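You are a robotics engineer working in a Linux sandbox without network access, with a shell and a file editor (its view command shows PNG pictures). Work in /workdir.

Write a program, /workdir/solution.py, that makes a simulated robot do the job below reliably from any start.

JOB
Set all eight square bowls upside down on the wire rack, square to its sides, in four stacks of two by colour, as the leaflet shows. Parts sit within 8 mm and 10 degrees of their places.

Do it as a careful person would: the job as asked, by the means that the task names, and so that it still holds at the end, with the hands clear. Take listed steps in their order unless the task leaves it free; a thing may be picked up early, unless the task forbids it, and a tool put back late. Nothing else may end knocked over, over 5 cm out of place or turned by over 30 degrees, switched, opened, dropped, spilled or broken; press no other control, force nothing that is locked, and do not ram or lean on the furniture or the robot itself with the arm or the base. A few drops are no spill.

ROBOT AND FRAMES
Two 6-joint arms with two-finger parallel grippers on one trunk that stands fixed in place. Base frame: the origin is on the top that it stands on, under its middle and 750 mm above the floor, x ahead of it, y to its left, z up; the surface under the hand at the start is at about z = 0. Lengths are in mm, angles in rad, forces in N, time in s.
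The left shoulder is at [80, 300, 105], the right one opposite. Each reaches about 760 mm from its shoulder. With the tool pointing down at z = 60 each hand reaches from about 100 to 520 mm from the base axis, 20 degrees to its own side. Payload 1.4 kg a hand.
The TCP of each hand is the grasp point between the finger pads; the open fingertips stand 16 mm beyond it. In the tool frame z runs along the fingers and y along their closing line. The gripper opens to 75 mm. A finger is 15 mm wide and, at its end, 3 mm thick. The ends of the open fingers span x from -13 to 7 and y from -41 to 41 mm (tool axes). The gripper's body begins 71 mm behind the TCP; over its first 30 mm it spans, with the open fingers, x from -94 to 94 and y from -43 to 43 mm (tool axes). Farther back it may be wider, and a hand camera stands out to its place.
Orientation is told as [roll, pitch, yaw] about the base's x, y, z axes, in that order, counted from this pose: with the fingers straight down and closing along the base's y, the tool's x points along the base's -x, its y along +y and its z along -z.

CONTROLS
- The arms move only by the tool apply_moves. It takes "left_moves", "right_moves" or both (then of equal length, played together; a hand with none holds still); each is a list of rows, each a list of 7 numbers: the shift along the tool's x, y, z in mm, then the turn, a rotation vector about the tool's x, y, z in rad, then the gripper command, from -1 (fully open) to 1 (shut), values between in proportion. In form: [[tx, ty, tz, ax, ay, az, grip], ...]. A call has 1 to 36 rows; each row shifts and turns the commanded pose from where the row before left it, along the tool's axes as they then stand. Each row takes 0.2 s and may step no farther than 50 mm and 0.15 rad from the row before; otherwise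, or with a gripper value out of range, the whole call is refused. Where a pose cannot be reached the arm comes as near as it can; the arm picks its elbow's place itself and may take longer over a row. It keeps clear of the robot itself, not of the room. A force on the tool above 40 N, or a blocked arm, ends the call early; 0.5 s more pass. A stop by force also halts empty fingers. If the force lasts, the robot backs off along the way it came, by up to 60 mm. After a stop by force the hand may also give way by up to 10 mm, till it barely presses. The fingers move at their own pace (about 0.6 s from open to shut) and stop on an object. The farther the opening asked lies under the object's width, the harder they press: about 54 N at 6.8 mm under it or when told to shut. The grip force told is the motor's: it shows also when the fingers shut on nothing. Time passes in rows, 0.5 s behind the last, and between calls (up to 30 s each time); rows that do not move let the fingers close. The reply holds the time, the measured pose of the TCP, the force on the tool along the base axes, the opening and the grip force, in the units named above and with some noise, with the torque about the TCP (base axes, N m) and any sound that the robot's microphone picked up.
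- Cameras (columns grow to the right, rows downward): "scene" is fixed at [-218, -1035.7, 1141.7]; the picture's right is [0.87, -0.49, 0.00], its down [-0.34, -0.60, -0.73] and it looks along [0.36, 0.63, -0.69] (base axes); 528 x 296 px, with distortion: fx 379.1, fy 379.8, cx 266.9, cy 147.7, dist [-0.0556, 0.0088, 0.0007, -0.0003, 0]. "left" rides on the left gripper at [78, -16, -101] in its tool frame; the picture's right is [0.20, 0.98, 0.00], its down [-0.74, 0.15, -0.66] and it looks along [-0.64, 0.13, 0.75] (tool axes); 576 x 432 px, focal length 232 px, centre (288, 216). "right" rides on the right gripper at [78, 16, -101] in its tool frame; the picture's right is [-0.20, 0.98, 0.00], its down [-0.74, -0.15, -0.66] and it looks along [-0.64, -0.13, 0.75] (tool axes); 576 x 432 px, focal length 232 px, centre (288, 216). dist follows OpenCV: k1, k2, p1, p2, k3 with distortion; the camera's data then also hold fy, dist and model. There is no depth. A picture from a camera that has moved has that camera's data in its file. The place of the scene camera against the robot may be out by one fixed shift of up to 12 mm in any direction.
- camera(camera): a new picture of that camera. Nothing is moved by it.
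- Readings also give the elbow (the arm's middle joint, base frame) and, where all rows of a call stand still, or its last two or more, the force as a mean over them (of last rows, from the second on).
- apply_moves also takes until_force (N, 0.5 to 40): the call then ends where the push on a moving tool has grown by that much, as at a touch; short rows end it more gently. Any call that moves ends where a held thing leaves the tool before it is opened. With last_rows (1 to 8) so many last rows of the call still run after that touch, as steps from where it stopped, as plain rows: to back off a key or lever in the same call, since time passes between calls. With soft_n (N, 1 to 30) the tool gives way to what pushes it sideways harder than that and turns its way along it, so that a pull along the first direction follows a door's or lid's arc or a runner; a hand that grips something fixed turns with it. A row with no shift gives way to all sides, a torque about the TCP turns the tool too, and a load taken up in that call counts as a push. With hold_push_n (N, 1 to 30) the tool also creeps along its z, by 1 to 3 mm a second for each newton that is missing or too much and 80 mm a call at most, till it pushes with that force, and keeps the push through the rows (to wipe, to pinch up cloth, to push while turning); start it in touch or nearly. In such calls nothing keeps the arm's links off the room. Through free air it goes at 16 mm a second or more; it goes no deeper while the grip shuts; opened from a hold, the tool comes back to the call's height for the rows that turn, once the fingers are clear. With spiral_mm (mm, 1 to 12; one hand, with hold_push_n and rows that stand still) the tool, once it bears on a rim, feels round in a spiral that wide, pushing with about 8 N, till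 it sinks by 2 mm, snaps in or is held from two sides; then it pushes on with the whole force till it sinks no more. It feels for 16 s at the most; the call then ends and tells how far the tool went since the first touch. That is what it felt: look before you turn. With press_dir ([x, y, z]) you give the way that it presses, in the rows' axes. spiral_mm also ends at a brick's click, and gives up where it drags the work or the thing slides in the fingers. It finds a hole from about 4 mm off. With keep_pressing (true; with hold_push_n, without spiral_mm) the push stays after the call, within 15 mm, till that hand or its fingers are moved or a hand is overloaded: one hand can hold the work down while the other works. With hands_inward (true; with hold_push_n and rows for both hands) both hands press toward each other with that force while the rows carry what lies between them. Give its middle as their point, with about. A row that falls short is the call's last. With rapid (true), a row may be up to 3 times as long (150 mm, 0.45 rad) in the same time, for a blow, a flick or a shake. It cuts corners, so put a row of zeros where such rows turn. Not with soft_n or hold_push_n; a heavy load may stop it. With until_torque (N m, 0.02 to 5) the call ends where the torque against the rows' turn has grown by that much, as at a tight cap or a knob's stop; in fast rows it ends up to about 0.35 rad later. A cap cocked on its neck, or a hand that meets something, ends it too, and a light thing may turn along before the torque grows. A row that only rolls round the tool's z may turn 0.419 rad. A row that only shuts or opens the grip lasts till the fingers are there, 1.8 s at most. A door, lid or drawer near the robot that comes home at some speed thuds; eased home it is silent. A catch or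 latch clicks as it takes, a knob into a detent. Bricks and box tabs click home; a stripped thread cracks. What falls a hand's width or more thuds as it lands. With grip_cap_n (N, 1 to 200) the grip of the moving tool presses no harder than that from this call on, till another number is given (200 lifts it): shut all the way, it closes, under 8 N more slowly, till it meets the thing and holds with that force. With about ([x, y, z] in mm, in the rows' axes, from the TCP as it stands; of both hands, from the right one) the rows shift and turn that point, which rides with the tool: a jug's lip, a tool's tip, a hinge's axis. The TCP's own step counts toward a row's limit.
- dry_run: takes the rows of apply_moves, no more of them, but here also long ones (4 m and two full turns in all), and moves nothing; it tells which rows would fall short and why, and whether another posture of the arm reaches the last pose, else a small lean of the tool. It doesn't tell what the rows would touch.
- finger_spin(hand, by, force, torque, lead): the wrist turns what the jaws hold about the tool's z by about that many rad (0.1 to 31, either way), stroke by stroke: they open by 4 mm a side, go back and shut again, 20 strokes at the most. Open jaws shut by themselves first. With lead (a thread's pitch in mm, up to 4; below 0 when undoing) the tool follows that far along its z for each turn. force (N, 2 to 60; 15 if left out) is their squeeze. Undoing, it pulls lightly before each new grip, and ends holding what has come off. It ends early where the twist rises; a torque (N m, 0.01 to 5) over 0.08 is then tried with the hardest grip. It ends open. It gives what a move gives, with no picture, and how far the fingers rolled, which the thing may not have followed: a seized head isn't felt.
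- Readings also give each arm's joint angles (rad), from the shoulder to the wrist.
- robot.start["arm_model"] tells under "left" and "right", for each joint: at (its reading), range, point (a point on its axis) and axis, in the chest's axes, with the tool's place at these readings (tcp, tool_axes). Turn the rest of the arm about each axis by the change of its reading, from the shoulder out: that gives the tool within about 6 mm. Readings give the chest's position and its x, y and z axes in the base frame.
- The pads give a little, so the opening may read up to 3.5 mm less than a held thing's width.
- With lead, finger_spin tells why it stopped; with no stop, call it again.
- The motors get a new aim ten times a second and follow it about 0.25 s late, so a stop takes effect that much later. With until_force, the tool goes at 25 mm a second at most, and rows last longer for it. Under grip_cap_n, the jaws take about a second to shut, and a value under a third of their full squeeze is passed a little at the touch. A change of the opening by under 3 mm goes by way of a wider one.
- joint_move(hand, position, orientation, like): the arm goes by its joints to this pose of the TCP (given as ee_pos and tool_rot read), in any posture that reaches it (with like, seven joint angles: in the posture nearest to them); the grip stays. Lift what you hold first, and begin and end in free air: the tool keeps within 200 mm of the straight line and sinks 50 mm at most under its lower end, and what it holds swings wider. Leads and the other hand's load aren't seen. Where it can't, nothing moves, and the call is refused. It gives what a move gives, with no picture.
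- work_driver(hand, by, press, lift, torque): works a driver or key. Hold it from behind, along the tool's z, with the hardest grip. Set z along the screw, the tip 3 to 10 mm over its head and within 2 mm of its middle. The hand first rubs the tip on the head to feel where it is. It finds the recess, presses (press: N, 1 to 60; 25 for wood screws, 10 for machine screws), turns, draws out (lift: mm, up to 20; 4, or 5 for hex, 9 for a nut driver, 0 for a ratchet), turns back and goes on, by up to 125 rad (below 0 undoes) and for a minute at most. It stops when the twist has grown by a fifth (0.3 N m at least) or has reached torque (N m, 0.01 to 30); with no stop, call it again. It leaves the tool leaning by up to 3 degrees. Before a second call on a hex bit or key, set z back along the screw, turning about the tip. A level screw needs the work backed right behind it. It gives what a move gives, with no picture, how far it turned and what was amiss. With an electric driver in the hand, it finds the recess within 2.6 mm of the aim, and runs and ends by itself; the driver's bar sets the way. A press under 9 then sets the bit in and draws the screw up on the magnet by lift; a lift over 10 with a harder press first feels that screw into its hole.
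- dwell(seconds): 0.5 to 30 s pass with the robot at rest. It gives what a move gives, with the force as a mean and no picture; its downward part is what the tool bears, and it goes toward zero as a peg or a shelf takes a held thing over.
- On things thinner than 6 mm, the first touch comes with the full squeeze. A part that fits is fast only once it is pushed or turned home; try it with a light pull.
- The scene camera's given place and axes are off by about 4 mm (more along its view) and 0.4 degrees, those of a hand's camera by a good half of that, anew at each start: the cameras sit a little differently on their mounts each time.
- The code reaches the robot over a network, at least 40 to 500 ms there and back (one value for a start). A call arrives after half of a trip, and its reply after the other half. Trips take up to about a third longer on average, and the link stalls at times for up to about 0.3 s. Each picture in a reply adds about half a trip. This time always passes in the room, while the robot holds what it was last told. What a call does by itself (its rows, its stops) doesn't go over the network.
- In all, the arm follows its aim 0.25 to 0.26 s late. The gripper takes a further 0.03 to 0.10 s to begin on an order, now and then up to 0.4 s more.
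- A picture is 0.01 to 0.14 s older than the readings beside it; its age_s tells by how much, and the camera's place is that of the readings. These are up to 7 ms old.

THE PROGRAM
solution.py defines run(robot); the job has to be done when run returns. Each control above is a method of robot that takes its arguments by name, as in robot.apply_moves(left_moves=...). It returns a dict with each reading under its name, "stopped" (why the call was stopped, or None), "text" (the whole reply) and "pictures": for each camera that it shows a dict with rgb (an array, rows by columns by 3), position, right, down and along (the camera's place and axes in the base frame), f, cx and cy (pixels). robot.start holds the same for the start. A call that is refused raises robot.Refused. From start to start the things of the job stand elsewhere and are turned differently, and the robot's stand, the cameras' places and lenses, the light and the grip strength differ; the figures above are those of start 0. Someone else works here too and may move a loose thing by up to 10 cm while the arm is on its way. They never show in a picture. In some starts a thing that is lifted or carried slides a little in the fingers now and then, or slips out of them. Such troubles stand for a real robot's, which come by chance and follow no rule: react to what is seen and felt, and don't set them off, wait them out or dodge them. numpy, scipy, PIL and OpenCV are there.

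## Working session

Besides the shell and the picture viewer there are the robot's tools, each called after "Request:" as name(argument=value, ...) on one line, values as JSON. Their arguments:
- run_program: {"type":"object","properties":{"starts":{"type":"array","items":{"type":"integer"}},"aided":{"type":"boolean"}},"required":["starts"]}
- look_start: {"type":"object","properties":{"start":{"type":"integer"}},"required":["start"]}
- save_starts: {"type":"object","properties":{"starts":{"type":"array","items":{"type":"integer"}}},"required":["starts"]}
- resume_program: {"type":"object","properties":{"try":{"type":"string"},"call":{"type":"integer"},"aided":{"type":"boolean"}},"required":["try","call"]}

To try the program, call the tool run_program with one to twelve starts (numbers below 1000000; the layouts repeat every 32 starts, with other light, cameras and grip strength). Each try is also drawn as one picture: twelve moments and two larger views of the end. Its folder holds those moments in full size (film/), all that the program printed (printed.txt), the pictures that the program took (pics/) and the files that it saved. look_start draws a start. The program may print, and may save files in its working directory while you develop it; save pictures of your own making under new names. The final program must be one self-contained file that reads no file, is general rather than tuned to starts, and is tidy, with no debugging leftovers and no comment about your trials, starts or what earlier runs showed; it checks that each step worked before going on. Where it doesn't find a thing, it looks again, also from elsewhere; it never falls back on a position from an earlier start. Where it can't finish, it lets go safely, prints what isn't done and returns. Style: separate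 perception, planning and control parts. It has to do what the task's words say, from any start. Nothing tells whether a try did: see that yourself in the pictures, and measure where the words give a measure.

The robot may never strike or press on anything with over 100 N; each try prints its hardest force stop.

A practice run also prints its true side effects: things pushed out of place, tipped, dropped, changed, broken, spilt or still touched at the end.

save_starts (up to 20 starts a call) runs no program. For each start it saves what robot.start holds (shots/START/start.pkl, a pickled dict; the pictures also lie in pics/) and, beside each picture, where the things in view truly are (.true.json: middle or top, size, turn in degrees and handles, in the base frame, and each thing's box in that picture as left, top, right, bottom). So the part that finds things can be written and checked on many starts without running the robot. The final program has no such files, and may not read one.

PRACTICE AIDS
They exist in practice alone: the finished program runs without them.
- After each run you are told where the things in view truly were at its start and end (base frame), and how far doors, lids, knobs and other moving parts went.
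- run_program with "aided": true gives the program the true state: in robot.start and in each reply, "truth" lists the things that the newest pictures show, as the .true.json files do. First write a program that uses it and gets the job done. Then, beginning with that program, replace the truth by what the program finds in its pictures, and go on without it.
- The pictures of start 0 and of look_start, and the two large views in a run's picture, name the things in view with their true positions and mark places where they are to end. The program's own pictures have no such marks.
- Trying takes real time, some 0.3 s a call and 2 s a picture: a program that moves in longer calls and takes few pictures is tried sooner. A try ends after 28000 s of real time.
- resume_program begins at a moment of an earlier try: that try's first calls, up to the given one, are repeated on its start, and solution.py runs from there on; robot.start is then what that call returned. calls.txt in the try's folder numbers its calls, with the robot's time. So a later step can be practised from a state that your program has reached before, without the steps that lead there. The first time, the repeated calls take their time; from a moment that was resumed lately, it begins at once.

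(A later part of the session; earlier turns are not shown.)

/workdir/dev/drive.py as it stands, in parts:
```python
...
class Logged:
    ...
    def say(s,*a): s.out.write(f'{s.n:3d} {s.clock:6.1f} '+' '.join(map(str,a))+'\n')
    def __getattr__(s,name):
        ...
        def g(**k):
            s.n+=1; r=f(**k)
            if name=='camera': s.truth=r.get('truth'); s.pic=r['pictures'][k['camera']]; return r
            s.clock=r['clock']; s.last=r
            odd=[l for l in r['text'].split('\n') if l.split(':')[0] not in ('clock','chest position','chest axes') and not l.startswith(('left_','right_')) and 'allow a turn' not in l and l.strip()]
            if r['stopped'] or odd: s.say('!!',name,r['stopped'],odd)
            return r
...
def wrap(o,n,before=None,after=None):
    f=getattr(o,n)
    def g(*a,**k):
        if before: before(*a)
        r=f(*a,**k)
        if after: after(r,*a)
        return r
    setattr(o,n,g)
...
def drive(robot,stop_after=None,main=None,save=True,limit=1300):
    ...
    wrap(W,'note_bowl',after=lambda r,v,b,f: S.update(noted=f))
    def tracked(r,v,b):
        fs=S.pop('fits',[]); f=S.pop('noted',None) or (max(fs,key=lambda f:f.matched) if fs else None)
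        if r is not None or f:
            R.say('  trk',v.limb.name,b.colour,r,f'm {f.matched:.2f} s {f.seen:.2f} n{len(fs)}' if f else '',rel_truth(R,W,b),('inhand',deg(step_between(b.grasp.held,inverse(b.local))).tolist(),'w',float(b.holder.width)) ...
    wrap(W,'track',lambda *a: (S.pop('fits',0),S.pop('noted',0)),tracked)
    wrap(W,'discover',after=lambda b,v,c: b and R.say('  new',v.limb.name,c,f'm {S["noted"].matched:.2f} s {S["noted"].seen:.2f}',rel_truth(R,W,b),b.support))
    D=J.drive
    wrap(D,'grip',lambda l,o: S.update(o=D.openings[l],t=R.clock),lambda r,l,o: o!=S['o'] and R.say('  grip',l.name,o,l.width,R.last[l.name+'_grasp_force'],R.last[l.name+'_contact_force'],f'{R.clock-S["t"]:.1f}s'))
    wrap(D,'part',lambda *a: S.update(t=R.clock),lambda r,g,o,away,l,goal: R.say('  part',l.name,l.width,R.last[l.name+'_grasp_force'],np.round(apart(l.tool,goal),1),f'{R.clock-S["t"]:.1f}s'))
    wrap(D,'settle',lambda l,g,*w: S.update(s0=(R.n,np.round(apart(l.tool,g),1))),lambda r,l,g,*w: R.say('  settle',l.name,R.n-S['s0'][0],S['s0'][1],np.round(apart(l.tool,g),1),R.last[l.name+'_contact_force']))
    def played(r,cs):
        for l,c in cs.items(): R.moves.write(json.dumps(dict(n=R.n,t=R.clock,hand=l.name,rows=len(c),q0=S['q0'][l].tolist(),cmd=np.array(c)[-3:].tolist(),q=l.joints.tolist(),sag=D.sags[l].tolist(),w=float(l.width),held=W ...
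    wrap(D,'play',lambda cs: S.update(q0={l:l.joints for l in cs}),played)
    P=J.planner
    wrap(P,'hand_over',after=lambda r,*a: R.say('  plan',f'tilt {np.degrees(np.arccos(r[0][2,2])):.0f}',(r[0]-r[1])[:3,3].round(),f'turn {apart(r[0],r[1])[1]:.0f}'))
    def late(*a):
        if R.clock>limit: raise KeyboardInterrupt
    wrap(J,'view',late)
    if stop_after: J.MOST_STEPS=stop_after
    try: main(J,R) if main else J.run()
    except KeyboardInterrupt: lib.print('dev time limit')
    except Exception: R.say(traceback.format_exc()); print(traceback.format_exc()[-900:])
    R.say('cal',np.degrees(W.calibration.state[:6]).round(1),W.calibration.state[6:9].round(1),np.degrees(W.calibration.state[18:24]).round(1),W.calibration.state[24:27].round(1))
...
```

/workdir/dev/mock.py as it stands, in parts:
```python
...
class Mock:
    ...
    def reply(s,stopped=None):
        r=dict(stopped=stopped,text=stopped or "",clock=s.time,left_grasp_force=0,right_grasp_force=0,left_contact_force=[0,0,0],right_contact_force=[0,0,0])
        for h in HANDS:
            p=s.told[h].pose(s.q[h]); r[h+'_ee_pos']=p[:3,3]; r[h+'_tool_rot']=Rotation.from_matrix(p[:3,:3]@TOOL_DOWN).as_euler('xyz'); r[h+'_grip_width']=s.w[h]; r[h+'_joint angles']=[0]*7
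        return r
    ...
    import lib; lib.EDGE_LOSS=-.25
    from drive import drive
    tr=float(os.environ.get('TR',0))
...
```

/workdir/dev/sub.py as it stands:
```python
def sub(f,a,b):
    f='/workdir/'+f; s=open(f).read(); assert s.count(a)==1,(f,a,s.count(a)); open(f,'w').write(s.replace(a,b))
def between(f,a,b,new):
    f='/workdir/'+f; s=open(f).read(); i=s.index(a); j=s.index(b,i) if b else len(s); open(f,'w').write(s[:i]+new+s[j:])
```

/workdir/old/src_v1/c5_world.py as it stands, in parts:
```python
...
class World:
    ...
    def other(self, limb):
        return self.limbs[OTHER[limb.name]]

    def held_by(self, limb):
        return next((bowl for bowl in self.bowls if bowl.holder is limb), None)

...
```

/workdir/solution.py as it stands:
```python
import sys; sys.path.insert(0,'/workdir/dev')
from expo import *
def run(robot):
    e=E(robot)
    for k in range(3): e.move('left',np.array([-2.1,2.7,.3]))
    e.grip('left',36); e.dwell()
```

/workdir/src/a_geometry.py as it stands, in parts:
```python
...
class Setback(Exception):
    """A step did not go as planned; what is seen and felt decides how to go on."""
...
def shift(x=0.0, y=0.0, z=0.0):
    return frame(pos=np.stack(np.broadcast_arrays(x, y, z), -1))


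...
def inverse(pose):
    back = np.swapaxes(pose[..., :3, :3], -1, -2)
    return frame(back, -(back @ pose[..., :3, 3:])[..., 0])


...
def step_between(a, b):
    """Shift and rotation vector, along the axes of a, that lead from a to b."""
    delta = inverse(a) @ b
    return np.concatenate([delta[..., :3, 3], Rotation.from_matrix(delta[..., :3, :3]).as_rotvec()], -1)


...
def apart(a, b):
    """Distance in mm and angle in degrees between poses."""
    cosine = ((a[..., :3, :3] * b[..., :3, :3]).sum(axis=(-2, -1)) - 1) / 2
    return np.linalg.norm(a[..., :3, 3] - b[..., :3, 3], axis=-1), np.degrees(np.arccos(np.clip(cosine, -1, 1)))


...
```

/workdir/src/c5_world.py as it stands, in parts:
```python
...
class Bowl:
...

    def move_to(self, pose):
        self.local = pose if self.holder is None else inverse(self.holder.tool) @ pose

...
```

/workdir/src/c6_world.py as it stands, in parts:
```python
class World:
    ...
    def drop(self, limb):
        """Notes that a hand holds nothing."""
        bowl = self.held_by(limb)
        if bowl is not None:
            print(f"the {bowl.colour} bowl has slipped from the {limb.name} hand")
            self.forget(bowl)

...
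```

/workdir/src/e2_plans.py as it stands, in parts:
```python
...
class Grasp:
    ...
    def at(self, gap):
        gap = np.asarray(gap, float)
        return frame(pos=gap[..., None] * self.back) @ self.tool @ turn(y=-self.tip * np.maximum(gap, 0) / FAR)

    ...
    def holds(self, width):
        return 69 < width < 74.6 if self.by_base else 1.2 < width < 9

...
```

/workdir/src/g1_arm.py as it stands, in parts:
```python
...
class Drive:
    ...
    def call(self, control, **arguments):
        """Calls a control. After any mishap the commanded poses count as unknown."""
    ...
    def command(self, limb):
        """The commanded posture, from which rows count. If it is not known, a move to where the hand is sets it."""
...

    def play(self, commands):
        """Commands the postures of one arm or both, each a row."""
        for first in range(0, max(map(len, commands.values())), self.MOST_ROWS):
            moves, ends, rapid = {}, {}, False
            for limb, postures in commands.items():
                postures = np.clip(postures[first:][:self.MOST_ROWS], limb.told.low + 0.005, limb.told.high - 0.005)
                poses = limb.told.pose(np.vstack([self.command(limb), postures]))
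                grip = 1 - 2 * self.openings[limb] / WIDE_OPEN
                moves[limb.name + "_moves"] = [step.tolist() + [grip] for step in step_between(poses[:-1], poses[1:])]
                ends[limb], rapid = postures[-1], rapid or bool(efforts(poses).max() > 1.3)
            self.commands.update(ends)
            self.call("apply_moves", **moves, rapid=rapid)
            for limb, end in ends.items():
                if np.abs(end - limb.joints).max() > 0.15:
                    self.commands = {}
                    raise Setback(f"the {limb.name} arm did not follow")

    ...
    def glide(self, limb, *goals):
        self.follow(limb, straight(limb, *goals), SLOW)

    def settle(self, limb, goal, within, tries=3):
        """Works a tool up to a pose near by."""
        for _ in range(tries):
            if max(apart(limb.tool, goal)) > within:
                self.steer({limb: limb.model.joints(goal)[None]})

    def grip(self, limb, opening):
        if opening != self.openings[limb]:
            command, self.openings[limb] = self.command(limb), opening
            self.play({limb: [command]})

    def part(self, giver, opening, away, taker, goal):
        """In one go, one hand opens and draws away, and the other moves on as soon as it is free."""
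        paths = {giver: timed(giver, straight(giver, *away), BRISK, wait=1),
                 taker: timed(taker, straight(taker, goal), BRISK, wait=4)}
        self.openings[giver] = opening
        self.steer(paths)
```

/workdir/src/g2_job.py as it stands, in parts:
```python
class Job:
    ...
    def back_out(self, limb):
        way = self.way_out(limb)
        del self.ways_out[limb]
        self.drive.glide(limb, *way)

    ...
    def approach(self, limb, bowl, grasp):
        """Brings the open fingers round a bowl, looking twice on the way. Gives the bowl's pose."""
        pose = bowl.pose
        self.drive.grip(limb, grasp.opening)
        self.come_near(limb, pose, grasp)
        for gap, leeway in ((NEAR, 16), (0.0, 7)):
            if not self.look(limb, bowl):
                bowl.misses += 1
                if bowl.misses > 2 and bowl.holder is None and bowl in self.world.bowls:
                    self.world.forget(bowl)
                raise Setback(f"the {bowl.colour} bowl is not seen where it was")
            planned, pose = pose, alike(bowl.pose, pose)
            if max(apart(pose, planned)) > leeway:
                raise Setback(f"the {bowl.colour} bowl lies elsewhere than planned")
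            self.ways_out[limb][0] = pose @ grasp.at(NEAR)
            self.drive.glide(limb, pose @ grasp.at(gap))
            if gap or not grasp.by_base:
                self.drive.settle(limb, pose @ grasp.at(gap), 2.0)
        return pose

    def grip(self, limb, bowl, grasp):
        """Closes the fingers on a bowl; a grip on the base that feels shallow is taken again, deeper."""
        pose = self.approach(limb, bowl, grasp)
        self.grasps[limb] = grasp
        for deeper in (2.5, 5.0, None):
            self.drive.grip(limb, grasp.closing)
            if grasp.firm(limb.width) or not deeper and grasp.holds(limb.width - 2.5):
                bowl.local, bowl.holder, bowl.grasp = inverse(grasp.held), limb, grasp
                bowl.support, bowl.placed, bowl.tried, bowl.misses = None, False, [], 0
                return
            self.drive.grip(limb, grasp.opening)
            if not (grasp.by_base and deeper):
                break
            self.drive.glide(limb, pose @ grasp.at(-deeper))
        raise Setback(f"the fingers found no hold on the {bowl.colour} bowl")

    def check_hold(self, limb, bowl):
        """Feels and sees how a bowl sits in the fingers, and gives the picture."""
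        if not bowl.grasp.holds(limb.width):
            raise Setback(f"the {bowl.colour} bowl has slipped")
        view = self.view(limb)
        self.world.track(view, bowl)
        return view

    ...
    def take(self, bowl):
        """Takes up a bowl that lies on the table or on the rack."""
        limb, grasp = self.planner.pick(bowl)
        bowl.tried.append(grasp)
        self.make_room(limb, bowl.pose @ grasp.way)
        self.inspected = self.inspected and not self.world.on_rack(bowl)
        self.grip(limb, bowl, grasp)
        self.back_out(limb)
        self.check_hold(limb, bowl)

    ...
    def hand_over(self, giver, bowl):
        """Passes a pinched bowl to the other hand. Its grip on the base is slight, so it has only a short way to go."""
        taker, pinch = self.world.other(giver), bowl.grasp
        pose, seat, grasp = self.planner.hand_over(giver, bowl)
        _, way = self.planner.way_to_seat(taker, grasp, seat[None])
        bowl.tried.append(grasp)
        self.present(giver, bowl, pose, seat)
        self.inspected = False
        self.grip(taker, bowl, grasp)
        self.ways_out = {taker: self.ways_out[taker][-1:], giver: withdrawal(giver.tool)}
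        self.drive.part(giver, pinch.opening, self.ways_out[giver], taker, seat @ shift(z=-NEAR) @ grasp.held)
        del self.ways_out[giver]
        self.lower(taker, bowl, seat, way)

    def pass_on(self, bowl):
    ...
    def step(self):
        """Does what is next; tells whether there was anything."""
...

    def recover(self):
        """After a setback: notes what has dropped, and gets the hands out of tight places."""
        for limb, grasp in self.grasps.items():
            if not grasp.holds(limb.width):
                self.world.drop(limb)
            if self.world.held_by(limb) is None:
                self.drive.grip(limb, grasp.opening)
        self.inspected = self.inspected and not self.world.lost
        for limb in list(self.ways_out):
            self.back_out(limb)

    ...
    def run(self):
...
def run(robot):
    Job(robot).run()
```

```bash
cd /workdir
for d in runs/01[6-9]* runs/02[0-2]*; do echo -n "${d#*_}:$(grep -hE 'grip \w+ 0.0 ' $d/trace.txt 2>/dev/null| head -1 | awk '{print $7}') "; done; echo
cd dev; python - <<'X'
from sub import *
between('src/g1_arm.py','''    def grip(self, limb, opening):''','''    def part(''','''    def press(self, limb, goal):
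        """Glides till something may stop the tool, which is then not taken for sag."""
        sag = self.sags[limb]
        self.glide(limb, goal)
        self.sags[limb] = sag

    def relax(self, *limbs):
        """Eases the commands back to where the arms are, so that they no longer strain against anything."""
        self.play({limb: np.linspace(self.command(limb), limb.joints + self.sags[limb], 4)[1:] for limb in limbs})

    def grip(self, limb, opening):
        if opening != self.openings[limb]:
            self.openings[limb] = opening
            self.call("apply_moves", **{limb.name + "_moves": [self.row(limb, np.zeros(6))]})

''')
sub('src/g1_arm.py','''                grip = 1 - 2 * self.openings[limb] / WIDE_OPEN
                moves[limb.name + "_moves"] = [step.tolist() + [grip] for step in step_between(poses[:-1], poses[1:])]
''','''                moves[limb.name + "_moves"] = [self.row(limb, step) for step in step_between(poses[:-1], poses[1:])]
''')
sub('src/g1_arm.py','''    def play(self, commands):''','''    def row(self, limb, step):
        return step.tolist() + [1 - 2 * self.openings[limb] / WIDE_OPEN]

    def play(self, commands):''')
sub('src/g2_job.py','''            self.drive.glide(limb, pose @ grasp.at(gap))
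            if gap or not grasp.by_base:
                self.drive.settle(limb, pose @ grasp.at(gap), 2.0)
''','''            if gap or not grasp.by_base:
                self.drive.glide(limb, pose @ grasp.at(gap))
                self.drive.settle(limb, pose @ grasp.at(gap), 2.0)
            else:
                self.drive.press(limb, pose @ grasp.tool)
''')
between('src/g2_job.py','''    def grip(self, limb, bowl, grasp):''','''    def check_hold(''','''    def grip(self, limb, bowl, grasp):
        """Closes the fingers on a bowl. A grip on the base that feels shallow has centred them, and is taken deeper."""
        pose = self.approach(limb, bowl, grasp)
        self.grasps[limb] = grasp
        for tries_left in (3, 2, 1, 0) if grasp.by_base else (0,):
            self.drive.grip(limb, grasp.closing)
            firm = grasp.firm(limb.width) or not tries_left
            if grasp.by_base:
                self.drive.relax(*filter(None, (limb, bowl.holder)))
            if firm and grasp.holds(limb.width - 2.5 * grasp.by_base):
                return
            if tries_left:
                deeper = 3.5 + max(73 - limb.width, 0)
                self.drive.grip(limb, grasp.opening)
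                self.drive.press(limb, shift(*deeper * pose[:3, 2]) @ limb.tool)
        raise Setback(f"the fingers found no hold on the {bowl.colour} bowl")

''')
sub('src/c5_world.py','''    def move_to(self, pose):''','''    def taken(self, limb, grasp):
        self.local, self.holder, self.grasp = inverse(grasp.held), limb, grasp
        self.support, self.placed, self.tried, self.misses = None, False, [], 0

    def move_to(self, pose):''')
sub('src/g2_job.py','''        self.grip(limb, bowl, grasp)
        self.back_out(limb)''','''        self.grip(limb, bowl, grasp)
        bowl.taken(limb, grasp)
        self.back_out(limb)''')
sub('src/g2_job.py','''        self.grip(taker, bowl, grasp)
        self.ways_out =''','''        self.grip(taker, bowl, grasp)
        self.drive.grip(giver, LOOSE)
        if not grasp.holds(taker.width - 1.5):
            raise Setback(f"the grip on the base of the {bowl.colour} bowl does not bear it")
        bowl.taken(taker, grasp)
        self.ways_out =''')
between('src/g2_job.py','''    def recover(self):''','''        self.inspected = self.inspected and not self.world.lost''','''    def recover(self):
        """After a setback: closes on what should be held, notes what has dropped, and leaves tight places."""
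        for limb in filter(self.world.held_by, self.limbs):
            self.drive.grip(limb, self.grasps[limb].closing)
            if not self.grasps[limb].holds(limb.width):
                self.world.drop(limb)
        for limb, grasp in self.grasps.items():
            if self.world.held_by(limb) is None:
                self.drive.grip(limb, grasp.opening)
''')
sub('src/g2_job.py','''        for limb in list(self.ways_out):
''','''        for limb in sorted(self.ways_out, key=lambda limb: self.world.held_by(limb) is not None):
''')
sub('src/e2_plans.py','''TIPS =''','''LOOSE = 7.0
TIPS =''')
sub('dev/drive.py','''    P=J.planner
''','''    wrap(D,'relax',after=lambda r,l,*o: R.say('  relax',l.name,l.width,R.last[l.name+'_grasp_force'],R.last[l.name+'_contact_force']))
    P=J.planner
''')
sub('dev/drive.py','''s.say('!!',name,r['stopped'],odd)''','''s.say('!!',name,r['left_grip_width'],r['right_grip_width'],str(r['stopped'])[:70],[o[:90] for o in odd if o!=r['stopped']])''')
sub('dev/drive.py','''R.last[l.name+'_contact_force'],f'{R.clock-S["t"]:.1f}s'))
    wrap(D,'part\'''','''R.last[l.name+'_contact_force'],f'{R.clock-S["t"]:.1f}s','other',W.other(l).width))
    wrap(D,'part\'''')
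X
cat > rig.py <<'X'
from drive import *
import lib
def main(J,R,cycles=14):
    D,W,P=J.drive,J.world,J.planner; relax=D.relax; grip=D.grip; S=dict(k=0,on=True)
    def rel(*limbs):
        if S['k']%3!=2: return relax(*limbs)
        l=limbs[0]
        if l.width<72.7 or len(limbs)<2: return relax(*limbs)
        R.say('  norelax')
    D.relax=rel
    def gr(l,o):
        if o!=LOOSE: return grip(l,o)
        t=W.other(l); w0,p0=t.width,t.tool; S['k']+=1
        try: grip(l,o); lost=False
        except Setback: lost=True
        R.say('RIG',S['k']-1,'relax' if (S['k']-1)%3!=2 else 'none',t.name,w0,'->',t.width,'LOST'*lost,'jump',apart(p0,t.tool)[0].round(1))
        if S['k']>=cycles: grip(l,0.0); raise KeyboardInterrupt
        if lost or S['k']%5:
            W.held_by(l).tried=[]; raise Setback('rig')
    D.grip=gr
    J.run()
X
V=1 STEPS=8 python mock.py 0 | tail -5; cd ..; sh dev/snap.sh; sed -i 's/from drive import drive/from drive import drive; import rig/; s/drive(robot,60)/drive(robot,60,rig.main,limit=560)/' solution.py
```

```text
start1:60.0 start2:59.0 start3:50.1 start4:60.3 start5:54.6 start6:49.8 start7:52.6 start8:56.5 start9:60.3 start1:60.0 start3:50.2 start6:50.3 start8:56.1 start0:54.2 start1:59.9 start3:50.0 start4:59.6 start5:54.6 start9:60.4 start2:58.7 start4:60.1 start5:53.8 start9:59.9 start1:60.2 start3:49.9 start4:60.0 start5:54.0 start1:60.3 start3:49.7 start4:60.2 start6:50.1 
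141 not done: the upper blue bowl is not in its place
141 not done: the upper pink bowl is not in its place
141 not done: the upper green bowl is not in its place
141 not done: the upper yellow bowl is not in its place
== 0 [574.1 180. ] robot 207s calls 98 pics 43 cpu 27 least 7.6 []
```

```bash
cd /workdir; ls; ls runs | tail -5; wc -l src/*.py; cat dev/snap.sh; cat dev/rig.py
```

```text
dev
old
pics
runs
shots
snap
solution.py
src
start0
024_start6
025_start6
026_start6
027_start6
028_start6
    86 src/a_geometry.py
    54 src/b1_things.py
   133 src/b2_robot.py
   125 src/c1_view.py
    38 src/c2_fingers.py
    82 src/c3_bowls.py
   107 src/c4_rack.py
   143 src/c5_world.py
   277 src/c6_world.py
   128 src/e1_space.py
   310 src/e2_plans.py
   147 src/g1_arm.py
   364 src/g2_job.py
  1994 total
# usage: sh dev/snap.sh [steps]  -> dev solution.py running a snapshot of src with logging
d=/workdir/snap/$(date +%H%M%S); mkdir -p $d; cp /workdir/src/*.py $d/
cat > /workdir/solution.py <<X
import sys, os; sys.path.insert(0,'/workdir/dev'); os.environ['SRC']='$d'
from drive import drive
def run(robot): drive(robot,${1:-60})
X
from drive import *
import lib
def main(J,R,cycles=14):
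    D,W,P=J.drive,J.world,J.planner; relax=D.relax; grip=D.grip; S=dict(k=0,on=True)
    def rel(*limbs):
        if S['k']%3!=2: return relax(*limbs)
        l=limbs[0]
        if l.width<72.7 or len(limbs)<2: return relax(*limbs)
        R.say('  norelax')
    D.relax=rel
    def gr(l,o):
        if o!=LOOSE: return grip(l,o)
        t=W.other(l); w0,p0=t.width,t.tool; S['k']+=1
        try: grip(l,o); lost=False
        except Setback: lost=True
        R.say('RIG',S['k']-1,'relax' if (S['k']-1)%3!=2 else 'none',t.name,w0,'->',t.width,'LOST'*lost,'jump',apart(p0,t.tool)[0].round(1))
        if S['k']>=cycles: grip(l,0.0); raise KeyboardInterrupt
        if lost or S['k']%5:
            W.held_by(l).tried=[]; raise Setback('rig')
    D.grip=gr
    J.run()
```

```bash
cd /workdir; cat src/g1_arm.py
```

```text
# ----------------------------------------------------------------------------
# Control
# ----------------------------------------------------------------------------

SLOW, BRISK = 0.4, 1.5
SPEEDING_UP = 0.45


def straight(limb, *goals):
    """Postures that take a tool along straight lines."""
    shares = np.linspace(0, 1, 7)[1:, None]
    lines = [stepped(a, shares * step_between(a, b)) for a, b in zip((limb.tool, *goals), goals)]
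    path = limb.model.joints(np.concatenate(lines))
    if np.isnan(path).any() or limb.model.slack(path[-1]) < -0.02:
        raise Setback(f"the {limb.name} arm cannot reach that far")
    return path


def timed(limb, path, paces, wait=0):
    """A posture for each row: after so many still rows through a path, each stretch at its pace, easing in and out."""
    path = np.vstack([limb.joints, path])
    fine = np.vstack([np.linspace(a, b, 6, endpoint=False) for a, b in zip(path, path[1:])] + [path[-1]])
    lengths = efforts(limb.told.pose(fine)) + 1e-6
    marks = np.r_[0, np.cumsum(lengths)]
    limits = np.r_[0, np.repeat(np.broadcast_to(paces, len(path) - 1), 6)[:-1], 0]
    speeds = np.sqrt((limits ** 2 + 2 * SPEEDING_UP * np.abs(marks[:, None] - marks)).min(axis=1))
    times = np.r_[0, np.cumsum(2 * lengths / (speeds[1:] + speeds[:-1]))]
    ticks = np.r_[np.zeros(wait), np.linspace(0, times[-1], int(times[-1]) + 2)[1:]]
    return np.array([np.interp(ticks, times, joint) for joint in fine.T]).T


class Drive:
    """Moves the arms. The command leads the joints by their sag and play, so that they arrive in spite of both."""

    PLAY = np.array([3, 4, 8, 7, 5, 4]) * 1e-3
    MOST_ROWS = 36

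    def __init__(self, robot, world):
        self.robot, self.world = robot, world
        self.commands = {}
        self.sags = {limb: np.zeros(6) for limb in world.limbs.values()}
        self.openings = {limb: WIDE_OPEN for limb in world.limbs.values()}

    def call(self, control, **arguments):
        """Calls a control. After any mishap the commanded poses count as unknown."""
        commands, self.commands = self.commands, {}
        try:
            reply = getattr(self.robot, control)(**arguments)
        except self.robot.Refused as refusal:
            raise Setback(f"a move was refused: {refusal}") from None
        for limb in self.world.limbs.values():
            limb.note(reply)
            if f"({limb.name} hand): the held thing left" in reply["text"]:
                self.world.drop(limb)
        if reply["stopped"]:
            raise Setback(reply["stopped"])
        if "out of reach" not in reply["text"]:
            self.commands = commands

    def command(self, limb):
        """The commanded posture, from which rows count. If it is not known, a move to where the hand is sets it."""
        if limb not in self.commands:
            joints = np.clip(limb.joints + self.sags[limb], limb.told.low + 0.005, limb.told.high - 0.005)
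            pose = limb.told.pose(joints)
            rot = pose[:3, :3] @ TOOL_DOWN
            yaw = np.arctan2(rot[1, 0], rot[0, 0])
            rest = turn(z=-yaw)[:3, :3] @ rot
            angles = [np.arctan2(-rest[1, 2], rest[1, 1]), np.arctan2(-rest[2, 0], rest[0, 0]), yaw]
            try:
                self.call("joint_move", hand=limb.name, position=pose[:3, 3].tolist(),
                          orientation=[float(angle) for angle in angles], like=limb.angles)
            except Setback as setback:
                print(setback)
                joints = limb.joints
            self.commands[limb] = joints
        return self.commands[limb]

    def row(self, limb, step):
        return step.tolist() + [1 - 2 * self.openings[limb] / WIDE_OPEN]

    def play(self, commands):
        """Commands the postures of one arm or both, each a row."""
        for first in range(0, max(map(len, commands.values())), self.MOST_ROWS):
            moves, ends, rapid = {}, {}, False
            for limb, postures in commands.items():
                postures = np.clip(postures[first:][:self.MOST_ROWS], limb.told.low + 0.005, limb.told.high - 0.005)
                poses = limb.told.pose(np.vstack([self.command(limb), postures]))
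                moves[limb.name + "_moves"] = [self.row(limb, step) for step in step_between(poses[:-1], poses[1:])]
                ends[limb], rapid = postures[-1], rapid or bool(efforts(poses).max() > 1.3)
            self.commands.update(ends)
            self.call("apply_moves", **moves, rapid=rapid)
            for limb, end in ends.items():
                if np.abs(end - limb.joints).max() > 0.15:
                    self.commands = {}
                    raise Setback(f"the {limb.name} arm did not follow")

    def steer(self, paths):
        """Brings the joints of one arm or both to postures, each a row, and learns how they sag at the last."""
        commands, headings = {}, {}
        count = max(map(len, paths.values()))
        for limb, path in paths.items():
            lead, heading = self.command(limb) - limb.joints, np.zeros(6)
            commands[limb], last = [], limb.joints
            for posture in np.pad(path, ((0, count - len(path)), (0, 0)), "edge"):
                heading = np.where(np.abs(posture - last) > 3e-4, np.sign(posture - last), heading)
                commands[limb].append(posture + np.where(heading == 0, lead, self.sags[limb] + self.PLAY * heading))
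                headings[limb], last = heading, posture
        self.play(commands)
        for limb, heading in headings.items():
            if limb in self.commands:
                sag = np.clip(self.commands[limb] - limb.joints - self.PLAY * heading, -0.03, 0.03)
                self.sags[limb] = np.where(heading == 0, self.sags[limb], sag)

    def follow(self, limb, path, paces=BRISK):
        self.command(limb)
        self.steer({limb: timed(limb, path, paces)})

    def glide(self, limb, *goals):
        self.follow(limb, straight(limb, *goals), SLOW)

    def settle(self, limb, goal, within, tries=3):
        """Works a tool up to a pose near by."""
        for _ in range(tries):
            if max(apart(limb.tool, goal)) > within:
                self.steer({limb: limb.model.joints(goal)[None]})

    def press(self, limb, goal):
        """Glides till something may stop the tool, which is then not taken for sag."""
        sag = self.sags[limb]
        self.glide(limb, goal)
        self.sags[limb] = sag

    def relax(self, *limbs):
        """Eases the commands back to where the arms are, so that they no longer strain against anything."""
        self.play({limb: np.linspace(self.command(limb), limb.joints + self.sags[limb], 4)[1:] for limb in limbs})

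    def grip(self, limb, opening):
        if opening != self.openings[limb]:
            self.openings[limb] = opening
            self.call("apply_moves", **{limb.name + "_moves": [self.row(limb, np.zeros(6))]})

    def part(self, giver, opening, away, taker, goal):
        """In one go, one hand opens and draws away, and the other moves on as soon as it is free."""
        paths = {giver: timed(giver, straight(giver, *away), BRISK, wait=1),
                 taker: timed(taker, straight(taker, goal), BRISK, wait=4)}
        self.openings[giver] = opening
        self.steer(paths)
```

```bash
cd /workdir; cat src/g2_job.py
```

```text
class Job:
    """Does the job step by step, each chosen from what is known of the world at that moment."""

    MOST_STEPS, MOST_SEARCH_LOOKS = 120, 160

    def __init__(self, robot):
        self.robot = robot
        self.world = World(robot.start)
        self.planner = Planner(self.world)
        self.drive = Drive(robot, self.world)
        self.limbs = list(self.world.limbs.values())
        self.grasps, self.ways_out = {}, {}
        self.search_from = [limb.tool[:3, 3] for limb in self.limbs]
        self.search_looks, self.inspected = 0, False

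    def way_out(self, limb):
        """What is left of the straight way by which a hand leaves a tight place."""
        way = self.ways_out[limb]
        passed = len(way) > 1 and apart(limb.tool, way[-1])[0] < apart(way[0], way[-1])[0]
        return way[1:] if passed else way

    def back_out(self, limb):
        way = self.way_out(limb)
        del self.ways_out[limb]
        self.drive.glide(limb, *way)

    def travel(self, limb, joints):
        if limb in self.ways_out:
            leaving = straight(limb, *self.way_out(limb))
            route = self.planner.route(limb, leaving[-1], joints)
            del self.ways_out[limb]
            paces = np.repeat([1.5 * SLOW, BRISK], [len(leaving), len(route)])
            self.drive.follow(limb, np.vstack([leaving, route]), paces)
        elif np.abs(joints - limb.joints).max() > 0.03:
            self.drive.follow(limb, self.planner.route(limb, limb.joints, joints))

    def come_near(self, limb, pose, grasp):
        """Goes to where the last, straight stretch to a bowl's pose begins."""
        self.travel(limb, limb.model.joints(pose @ grasp.at(FAR)))
        self.ways_out[limb] = list(pose @ grasp.at([NEAR, FAR]))

    def make_room(self, limb, tools=None):
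        """Folds the other arm away, clear of these poses of the tool."""
        other = self.world.other(limb)
        postures = limb.joints if tools is None else np.vstack([limb.joints, limb.model.joints(tools)])
        self.travel(other, self.planner.rest(other, postures))

    def view(self, limb):
        return HandView(self.robot.camera(camera=limb.name)["pictures"][limb.name], limb, self.world.other(limb))

    def look(self, limb, bowl=None):
        """Takes a picture, and tells whether a bowl was found in it."""
        return bowl in self.world.sight_bowls(self.view(limb), bowl)

    def watch(self, limb, unlike=(), clear_of=None):
        """Finds the rack, from another place if the first does not show it, and gives the bowls that were seen."""
        unlike = list(unlike)
        for _ in range(4):
            self.travel(limb, self.planner.rack_viewpoint(limb, unlike, clear_of))
            view = self.view(limb)
            if self.world.sight_rack(view) or self.world.sight_rack(view, widely=True):
                return self.world.sight_bowls(view)
            unlike.append(limb.joints)
        raise Setback("the rack is not to be seen")

    def calibrate(self):
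        """Lets each hand see the rack in several postures."""
        for limb in self.limbs:
            self.drive.follow(limb, RESTS[limb.name][:1])
        for limb in self.limbs:
            postures = []
            self.make_room(limb)
            for _ in range(4):
                self.watch(limb, unlike=postures)
                postures.append(limb.joints)

    def inspect(self):
        """Looks at the rack with each hand in turn until every stack has been seen; forgets bowls that never show."""
        world, seen, postures = self.world, [], []
        for limb in 3 * sorted(self.limbs, key=lambda limb: -limb.tool[0, 3]):
            seen += self.watch(limb, unlike=postures * (len(postures) > 1))
            postures.append(limb.joints)
            unseen = [bowl for bowl in world.uncovered() if world.on_rack(bowl) and bowl not in seen]
            if len(postures) > 1 and not unseen:
                break
        for bowl in unseen:
            world.forget(bowl)
        self.inspected = not unseen

    def search(self):
        """Looks the table over, from where the missing bowls are likeliest outward."""
        world, postures = self.world, []
        for _ in range(2):
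            spots = self.planner.spots_to_search(self.search_from)
            while len(spots) and world.missing() and self.search_looks < self.MOST_SEARCH_LOOKS:
                limb = world.limbs["left" if spots[0, 1] > 0 else "right"]
                self.make_room(limb)
                try:
                    self.travel(limb, self.planner.viewpoint(limb, spots[0], 340, 1.05, postures))
                except NoWay:
                    spots = spots[1:]
                    continue
                postures.append(limb.joints)
                view = self.view(limb)
                self.search_looks += 1
                if spots[0, 2] > DECK:
                    world.sight_rack(view)
                world.sight_bowls(view)
                spots = spots[1:][~view.in_plain_sight(spots[1:])]
        self.search_from = []

    def examine(self, bowl):
        """Looks again at a bowl that no hand can take, and gives it up if it stays so."""
        limb, postures, seen = self.world.limbs["left" if bowl.middle[1] > 0 else "right"], [], False
        self.make_room(limb)
        for _ in range(3):
            self.travel(limb, self.planner.viewpoint(limb, bowl.middle, 280, 0.9, postures))
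            postures.append(limb.joints)
            seen |= self.look(limb, bowl)
            if bowl not in self.world.bowls or self.planner.picks(bowl):
                return
        if seen:
            print(f"neither hand can take the {bowl.colour} bowl")
            bowl.given_up = True
        else:
            self.world.forget(bowl)

    def approach(self, limb, bowl, grasp):
        """Brings the open fingers round a bowl, looking twice on the way. Gives the bowl's pose."""
        pose = bowl.pose
        self.drive.grip(limb, grasp.opening)
        self.come_near(limb, pose, grasp)
        for gap, leeway in ((NEAR, 16), (0.0, 7)):
            if not self.look(limb, bowl):
                bowl.misses += 1
                if bowl.misses > 2 and bowl.holder is None and bowl in self.world.bowls:
                    self.world.forget(bowl)
                raise Setback(f"the {bowl.colour} bowl is not seen where it was")
            planned, pose = pose, alike(bowl.pose, pose)
            if max(apart(pose, planned)) > leeway:
                raise Setback(f"the {bowl.colour} bowl lies elsewhere than planned")
            self.ways_out[limb][0] = pose @ grasp.at(NEAR)
            if gap or not grasp.by_base:
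                self.drive.glide(limb, pose @ grasp.at(gap))
                self.drive.settle(limb, pose @ grasp.at(gap), 2.0)
            else:
                self.drive.press(limb, pose @ grasp.tool)
        return pose

    def grip(self, limb, bowl, grasp):
        """Closes the fingers on a bowl. A grip on the base that feels shallow has centred them, and is taken deeper."""
        pose = self.approach(limb, bowl, grasp)
        self.grasps[limb] = grasp
        for tries_left in (3, 2, 1, 0) if grasp.by_base else (0,):
            self.drive.grip(limb, grasp.closing)
            firm = grasp.firm(limb.width) or not tries_left
            if grasp.by_base:
                self.drive.relax(*filter(None, (limb, bowl.holder)))
            if firm and grasp.holds(limb.width - 2.5 * grasp.by_base):
                return
            if tries_left:
                deeper = 3.5 + max(73 - limb.width, 0)
                self.drive.grip(limb, grasp.opening)
                self.drive.press(limb, shift(*deeper * pose[:3, 2]) @ limb.tool)
        raise Setback(f"the fingers found no hold on the {bowl.colour} bowl")

    def check_hold(self, limb, bowl):
        """Feels and sees how a bowl sits in the fingers, and gives the picture."""
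        if not bowl.grasp.holds(limb.width):
            raise Setback(f"the {bowl.colour} bowl has slipped")
        view = self.view(limb)
        self.world.track(view, bowl)
        return view

    def check_seat(self, limb, bowl, seat):
        """Sees that a held bowl can still go to its seat, and gives that as it is now."""
        if not self.world.rack_unchanged(self.check_hold(limb, bowl)):
            self.watch(self.world.other(limb), clear_of=limb.joints)
        planned, seat = seat, alike(self.planner.seat(bowl), seat)
        if not self.planner.is_next(bowl) or max(apart(planned, seat)) > 8:
            raise Setback("what is on the rack has shifted")
        return seat

    def take(self, bowl):
        """Takes up a bowl that lies on the table or on the rack."""
        limb, grasp = self.planner.pick(bowl)
        bowl.tried.append(grasp)
        self.make_room(limb, bowl.pose @ grasp.way)
        self.inspected = self.inspected and not self.world.on_rack(bowl)
        self.grip(limb, bowl, grasp)
        bowl.taken(limb, grasp)
        self.back_out(limb)
        self.check_hold(limb, bowl)

    def let_go(self, limb, bowl, pose):
        """Opens the fingers on a bowl that is just above that pose. A base that sticks in them is twisted free."""
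        grasp, tool = bowl.grasp, limb.tool
        for twist in (0.25, -0.25, 0.35, -0.35):
            held, bowl.local, bowl.holder, bowl.doubt, bowl.sightings = bowl.local, pose, None, doubt(3, 4), 0
            self.drive.grip(limb, grasp.opening)
            if not grasp.by_base:
                return
            self.drive.glide(limb, self.ways_out[limb][0])
            self.drive.grip(limb, grasp.closing)
            if not grasp.holds(limb.width):
                return
            print(f"the {bowl.colour} bowl sticks in the open fingers")
            bowl.local, bowl.holder = held, limb
            self.drive.glide(limb, tool)
            self.drive.grip(limb, grasp.opening)
            self.drive.glide(limb, tool @ turn(y=twist), tool)
        raise Setback(f"the {bowl.colour} bowl does not come off")

    def set_down(self, limb, bowl):
        """Sets a held bowl on the table, for the hand that needs it."""
        pose, way = self.planner.spot(limb, bowl)
        self.make_room(limb, pose @ way.way)
        self.come_near(limb, pose, way)
        self.world.sight_bowls(self.check_hold(limb, bowl))
        if self.planner.crowding(pose, bowl):
            raise Setback("something is in the way on the table")
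        self.drive.glide(limb, *pose @ as_held(bowl, way).at([NEAR, 3.0]))
        self.let_go(limb, bowl, pose)
        self.back_out(limb)
        bowl.support = 0.0
        self.look(limb, bowl)

    def lower(self, limb, bowl, seat, way):
        """Lets a bowl that hangs above its seat down on it, and looks at the outcome."""
        self.inspected = False
        self.ways_out[limb] = list(seat @ way.at([NEAR, FAR]))
        seat, way = self.check_seat(limb, bowl, seat), as_held(bowl, way)
        if max(apart(seat @ way.at(NEAR), self.ways_out[limb][0])) > 16:
            raise Setback(f"the {bowl.colour} bowl has slid in the fingers")
        self.ways_out[limb][0] = seat @ way.at(NEAR)
        goal = seat @ shift(z=-8.0 if self.planner.stack(bowl.colour) else -5.0) @ way.tool
        self.drive.glide(limb, shift(z=14) @ goal, goal)
        self.drive.settle(limb, goal, 2.5, tries=2)
        self.let_go(limb, bowl, seat)
        self.inspect()

    def stack(self, limb, bowl):
        """Carries a bowl by its base to its seat."""
        seat, way = self.planner.way_to_seat(limb, as_held(bowl), self.planner.seat(bowl) @ QUARTERS)
        self.make_room(limb, seat @ way.way)
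        self.come_near(limb, seat, way)
        self.drive.glide(limb, seat @ way.at(CLEAR))
        self.lower(limb, bowl, seat, way)

    def present(self, limb, bowl, pose, seat):
        """Holds a pinched bowl out at a pose above its seat, after a look from higher up."""
        planned = pose @ inverse(bowl.local)
        self.make_room(limb, planned)
        self.travel(limb, limb.model.joints(shift(z=CLEAR) @ planned))
        self.check_seat(limb, bowl, seat)
        tool = pose @ inverse(bowl.local)
        if max(apart(tool, planned)) > 7:
            raise Setback(f"the {bowl.colour} bowl has slid in the fingers")
        self.ways_out[limb] = [limb.tool]
        self.drive.glide(limb, tool)
        self.drive.settle(limb, tool, 3.0)

    def hand_over(self, giver, bowl):
        """Passes a pinched bowl to the other hand. Its grip on the base is slight, so it has only a short way to go."""
        taker, pinch = self.world.other(giver), bowl.grasp
        pose, seat, grasp = self.planner.hand_over(giver, bowl)
        _, way = self.planner.way_to_seat(taker, grasp, seat[None])
        bowl.tried.append(grasp)
        self.present(giver, bowl, pose, seat)
        self.inspected = False
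        self.grip(taker, bowl, grasp)
        self.drive.grip(giver, LOOSE)
        if not grasp.holds(taker.width - 1.5):
            raise Setback(f"the grip on the base of the {bowl.colour} bowl does not bear it")
        bowl.taken(taker, grasp)
        self.ways_out = {taker: self.ways_out[taker][-1:], giver: withdrawal(giver.tool)}
        self.drive.part(giver, pinch.opening, self.ways_out[giver], taker, seat @ shift(z=-NEAR) @ grasp.held)
        del self.ways_out[giver]
        self.lower(taker, bowl, seat, way)

    def pass_on(self, bowl):
        """Takes a held bowl to its place if it can go there now, else to the table."""
        by_placer = bowl.holder is self.planner.placer(bowl)
        if self.planner.is_next(bowl) and bowl.grasp.by_base == by_placer and len(bowl.tried) < 4:
            try:
                return (self.stack if by_placer else self.hand_over)(bowl.holder, bowl)
            except NoWay as setback:
                print(setback)
                self.recover()
        if bowl.holder is not None and bowl in self.world.bowls:
            self.set_down(bowl.holder, bowl)

    def step(self):
        """Does what is next; tells whether there was anything."""
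        world, planner = self.world, self.planner
        held = [bowl for bowl in world.bowls if bowl.holder is not None]
        self.search_from += world.lost
        world.lost = []
        if held:
            self.pass_on(held[0])
        elif not self.inspected:
            self.inspect()
        elif world.missing() and self.search_from:
            self.search()
        elif all(bowl.given_up for bowl in planner.wanted()):
            return False
        elif bowl := planner.next_bowl():
            self.take(bowl)
        else:
            self.examine(next(bowl for bowl in planner.wanted() if not bowl.given_up))
        return True

    def recover(self):
        """After a setback: closes on what should be held, notes what has dropped, and leaves tight places."""
        for limb in filter(self.world.held_by, self.limbs):
            self.drive.grip(limb, self.grasps[limb].closing)
            if not self.grasps[limb].holds(limb.width):
                self.world.drop(limb)
        for limb, grasp in self.grasps.items():
            if self.world.held_by(limb) is None:
                self.drive.grip(limb, grasp.opening)
        self.inspected = self.inspected and not self.world.lost
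        for limb in sorted(self.ways_out, key=lambda limb: self.world.held_by(limb) is not None):
            self.back_out(limb)

    def attempt(self, action):
        """Does something and recovers if it fails; gives its result, or True after a setback."""
        try:
            return action()
        except Setback as setback:
            print(setback)
        for _ in range(3):
            try:
                self.recover()
                break
            except Setback as setback:
                print(setback)
        return True

    def finish(self):
        for bowl in self.world.bowls:
            if bowl.holder is not None:
                self.attempt(lambda: self.set_down(bowl.holder, bowl))
        for limb in self.limbs:
            self.attempt(lambda: self.make_room(limb))
        undone = ORDER if self.world.rack is None else self.planner.undone()
        for colour, layer in undone:
            print(f"not done: the {('lower', 'upper')[layer]} {colour} bowl is not in its place")
        if not undone:
            print("all eight bowls are in their places")

    def run(self):
        for _ in range(3):
            if not self.attempt(self.calibrate):
                self.inspected = True
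                break
        for _ in range(self.MOST_STEPS):
            if self.world.rack is None or not self.attempt(self.step):
                break
        self.finish()


def run(robot):
    Job(robot).run()
```

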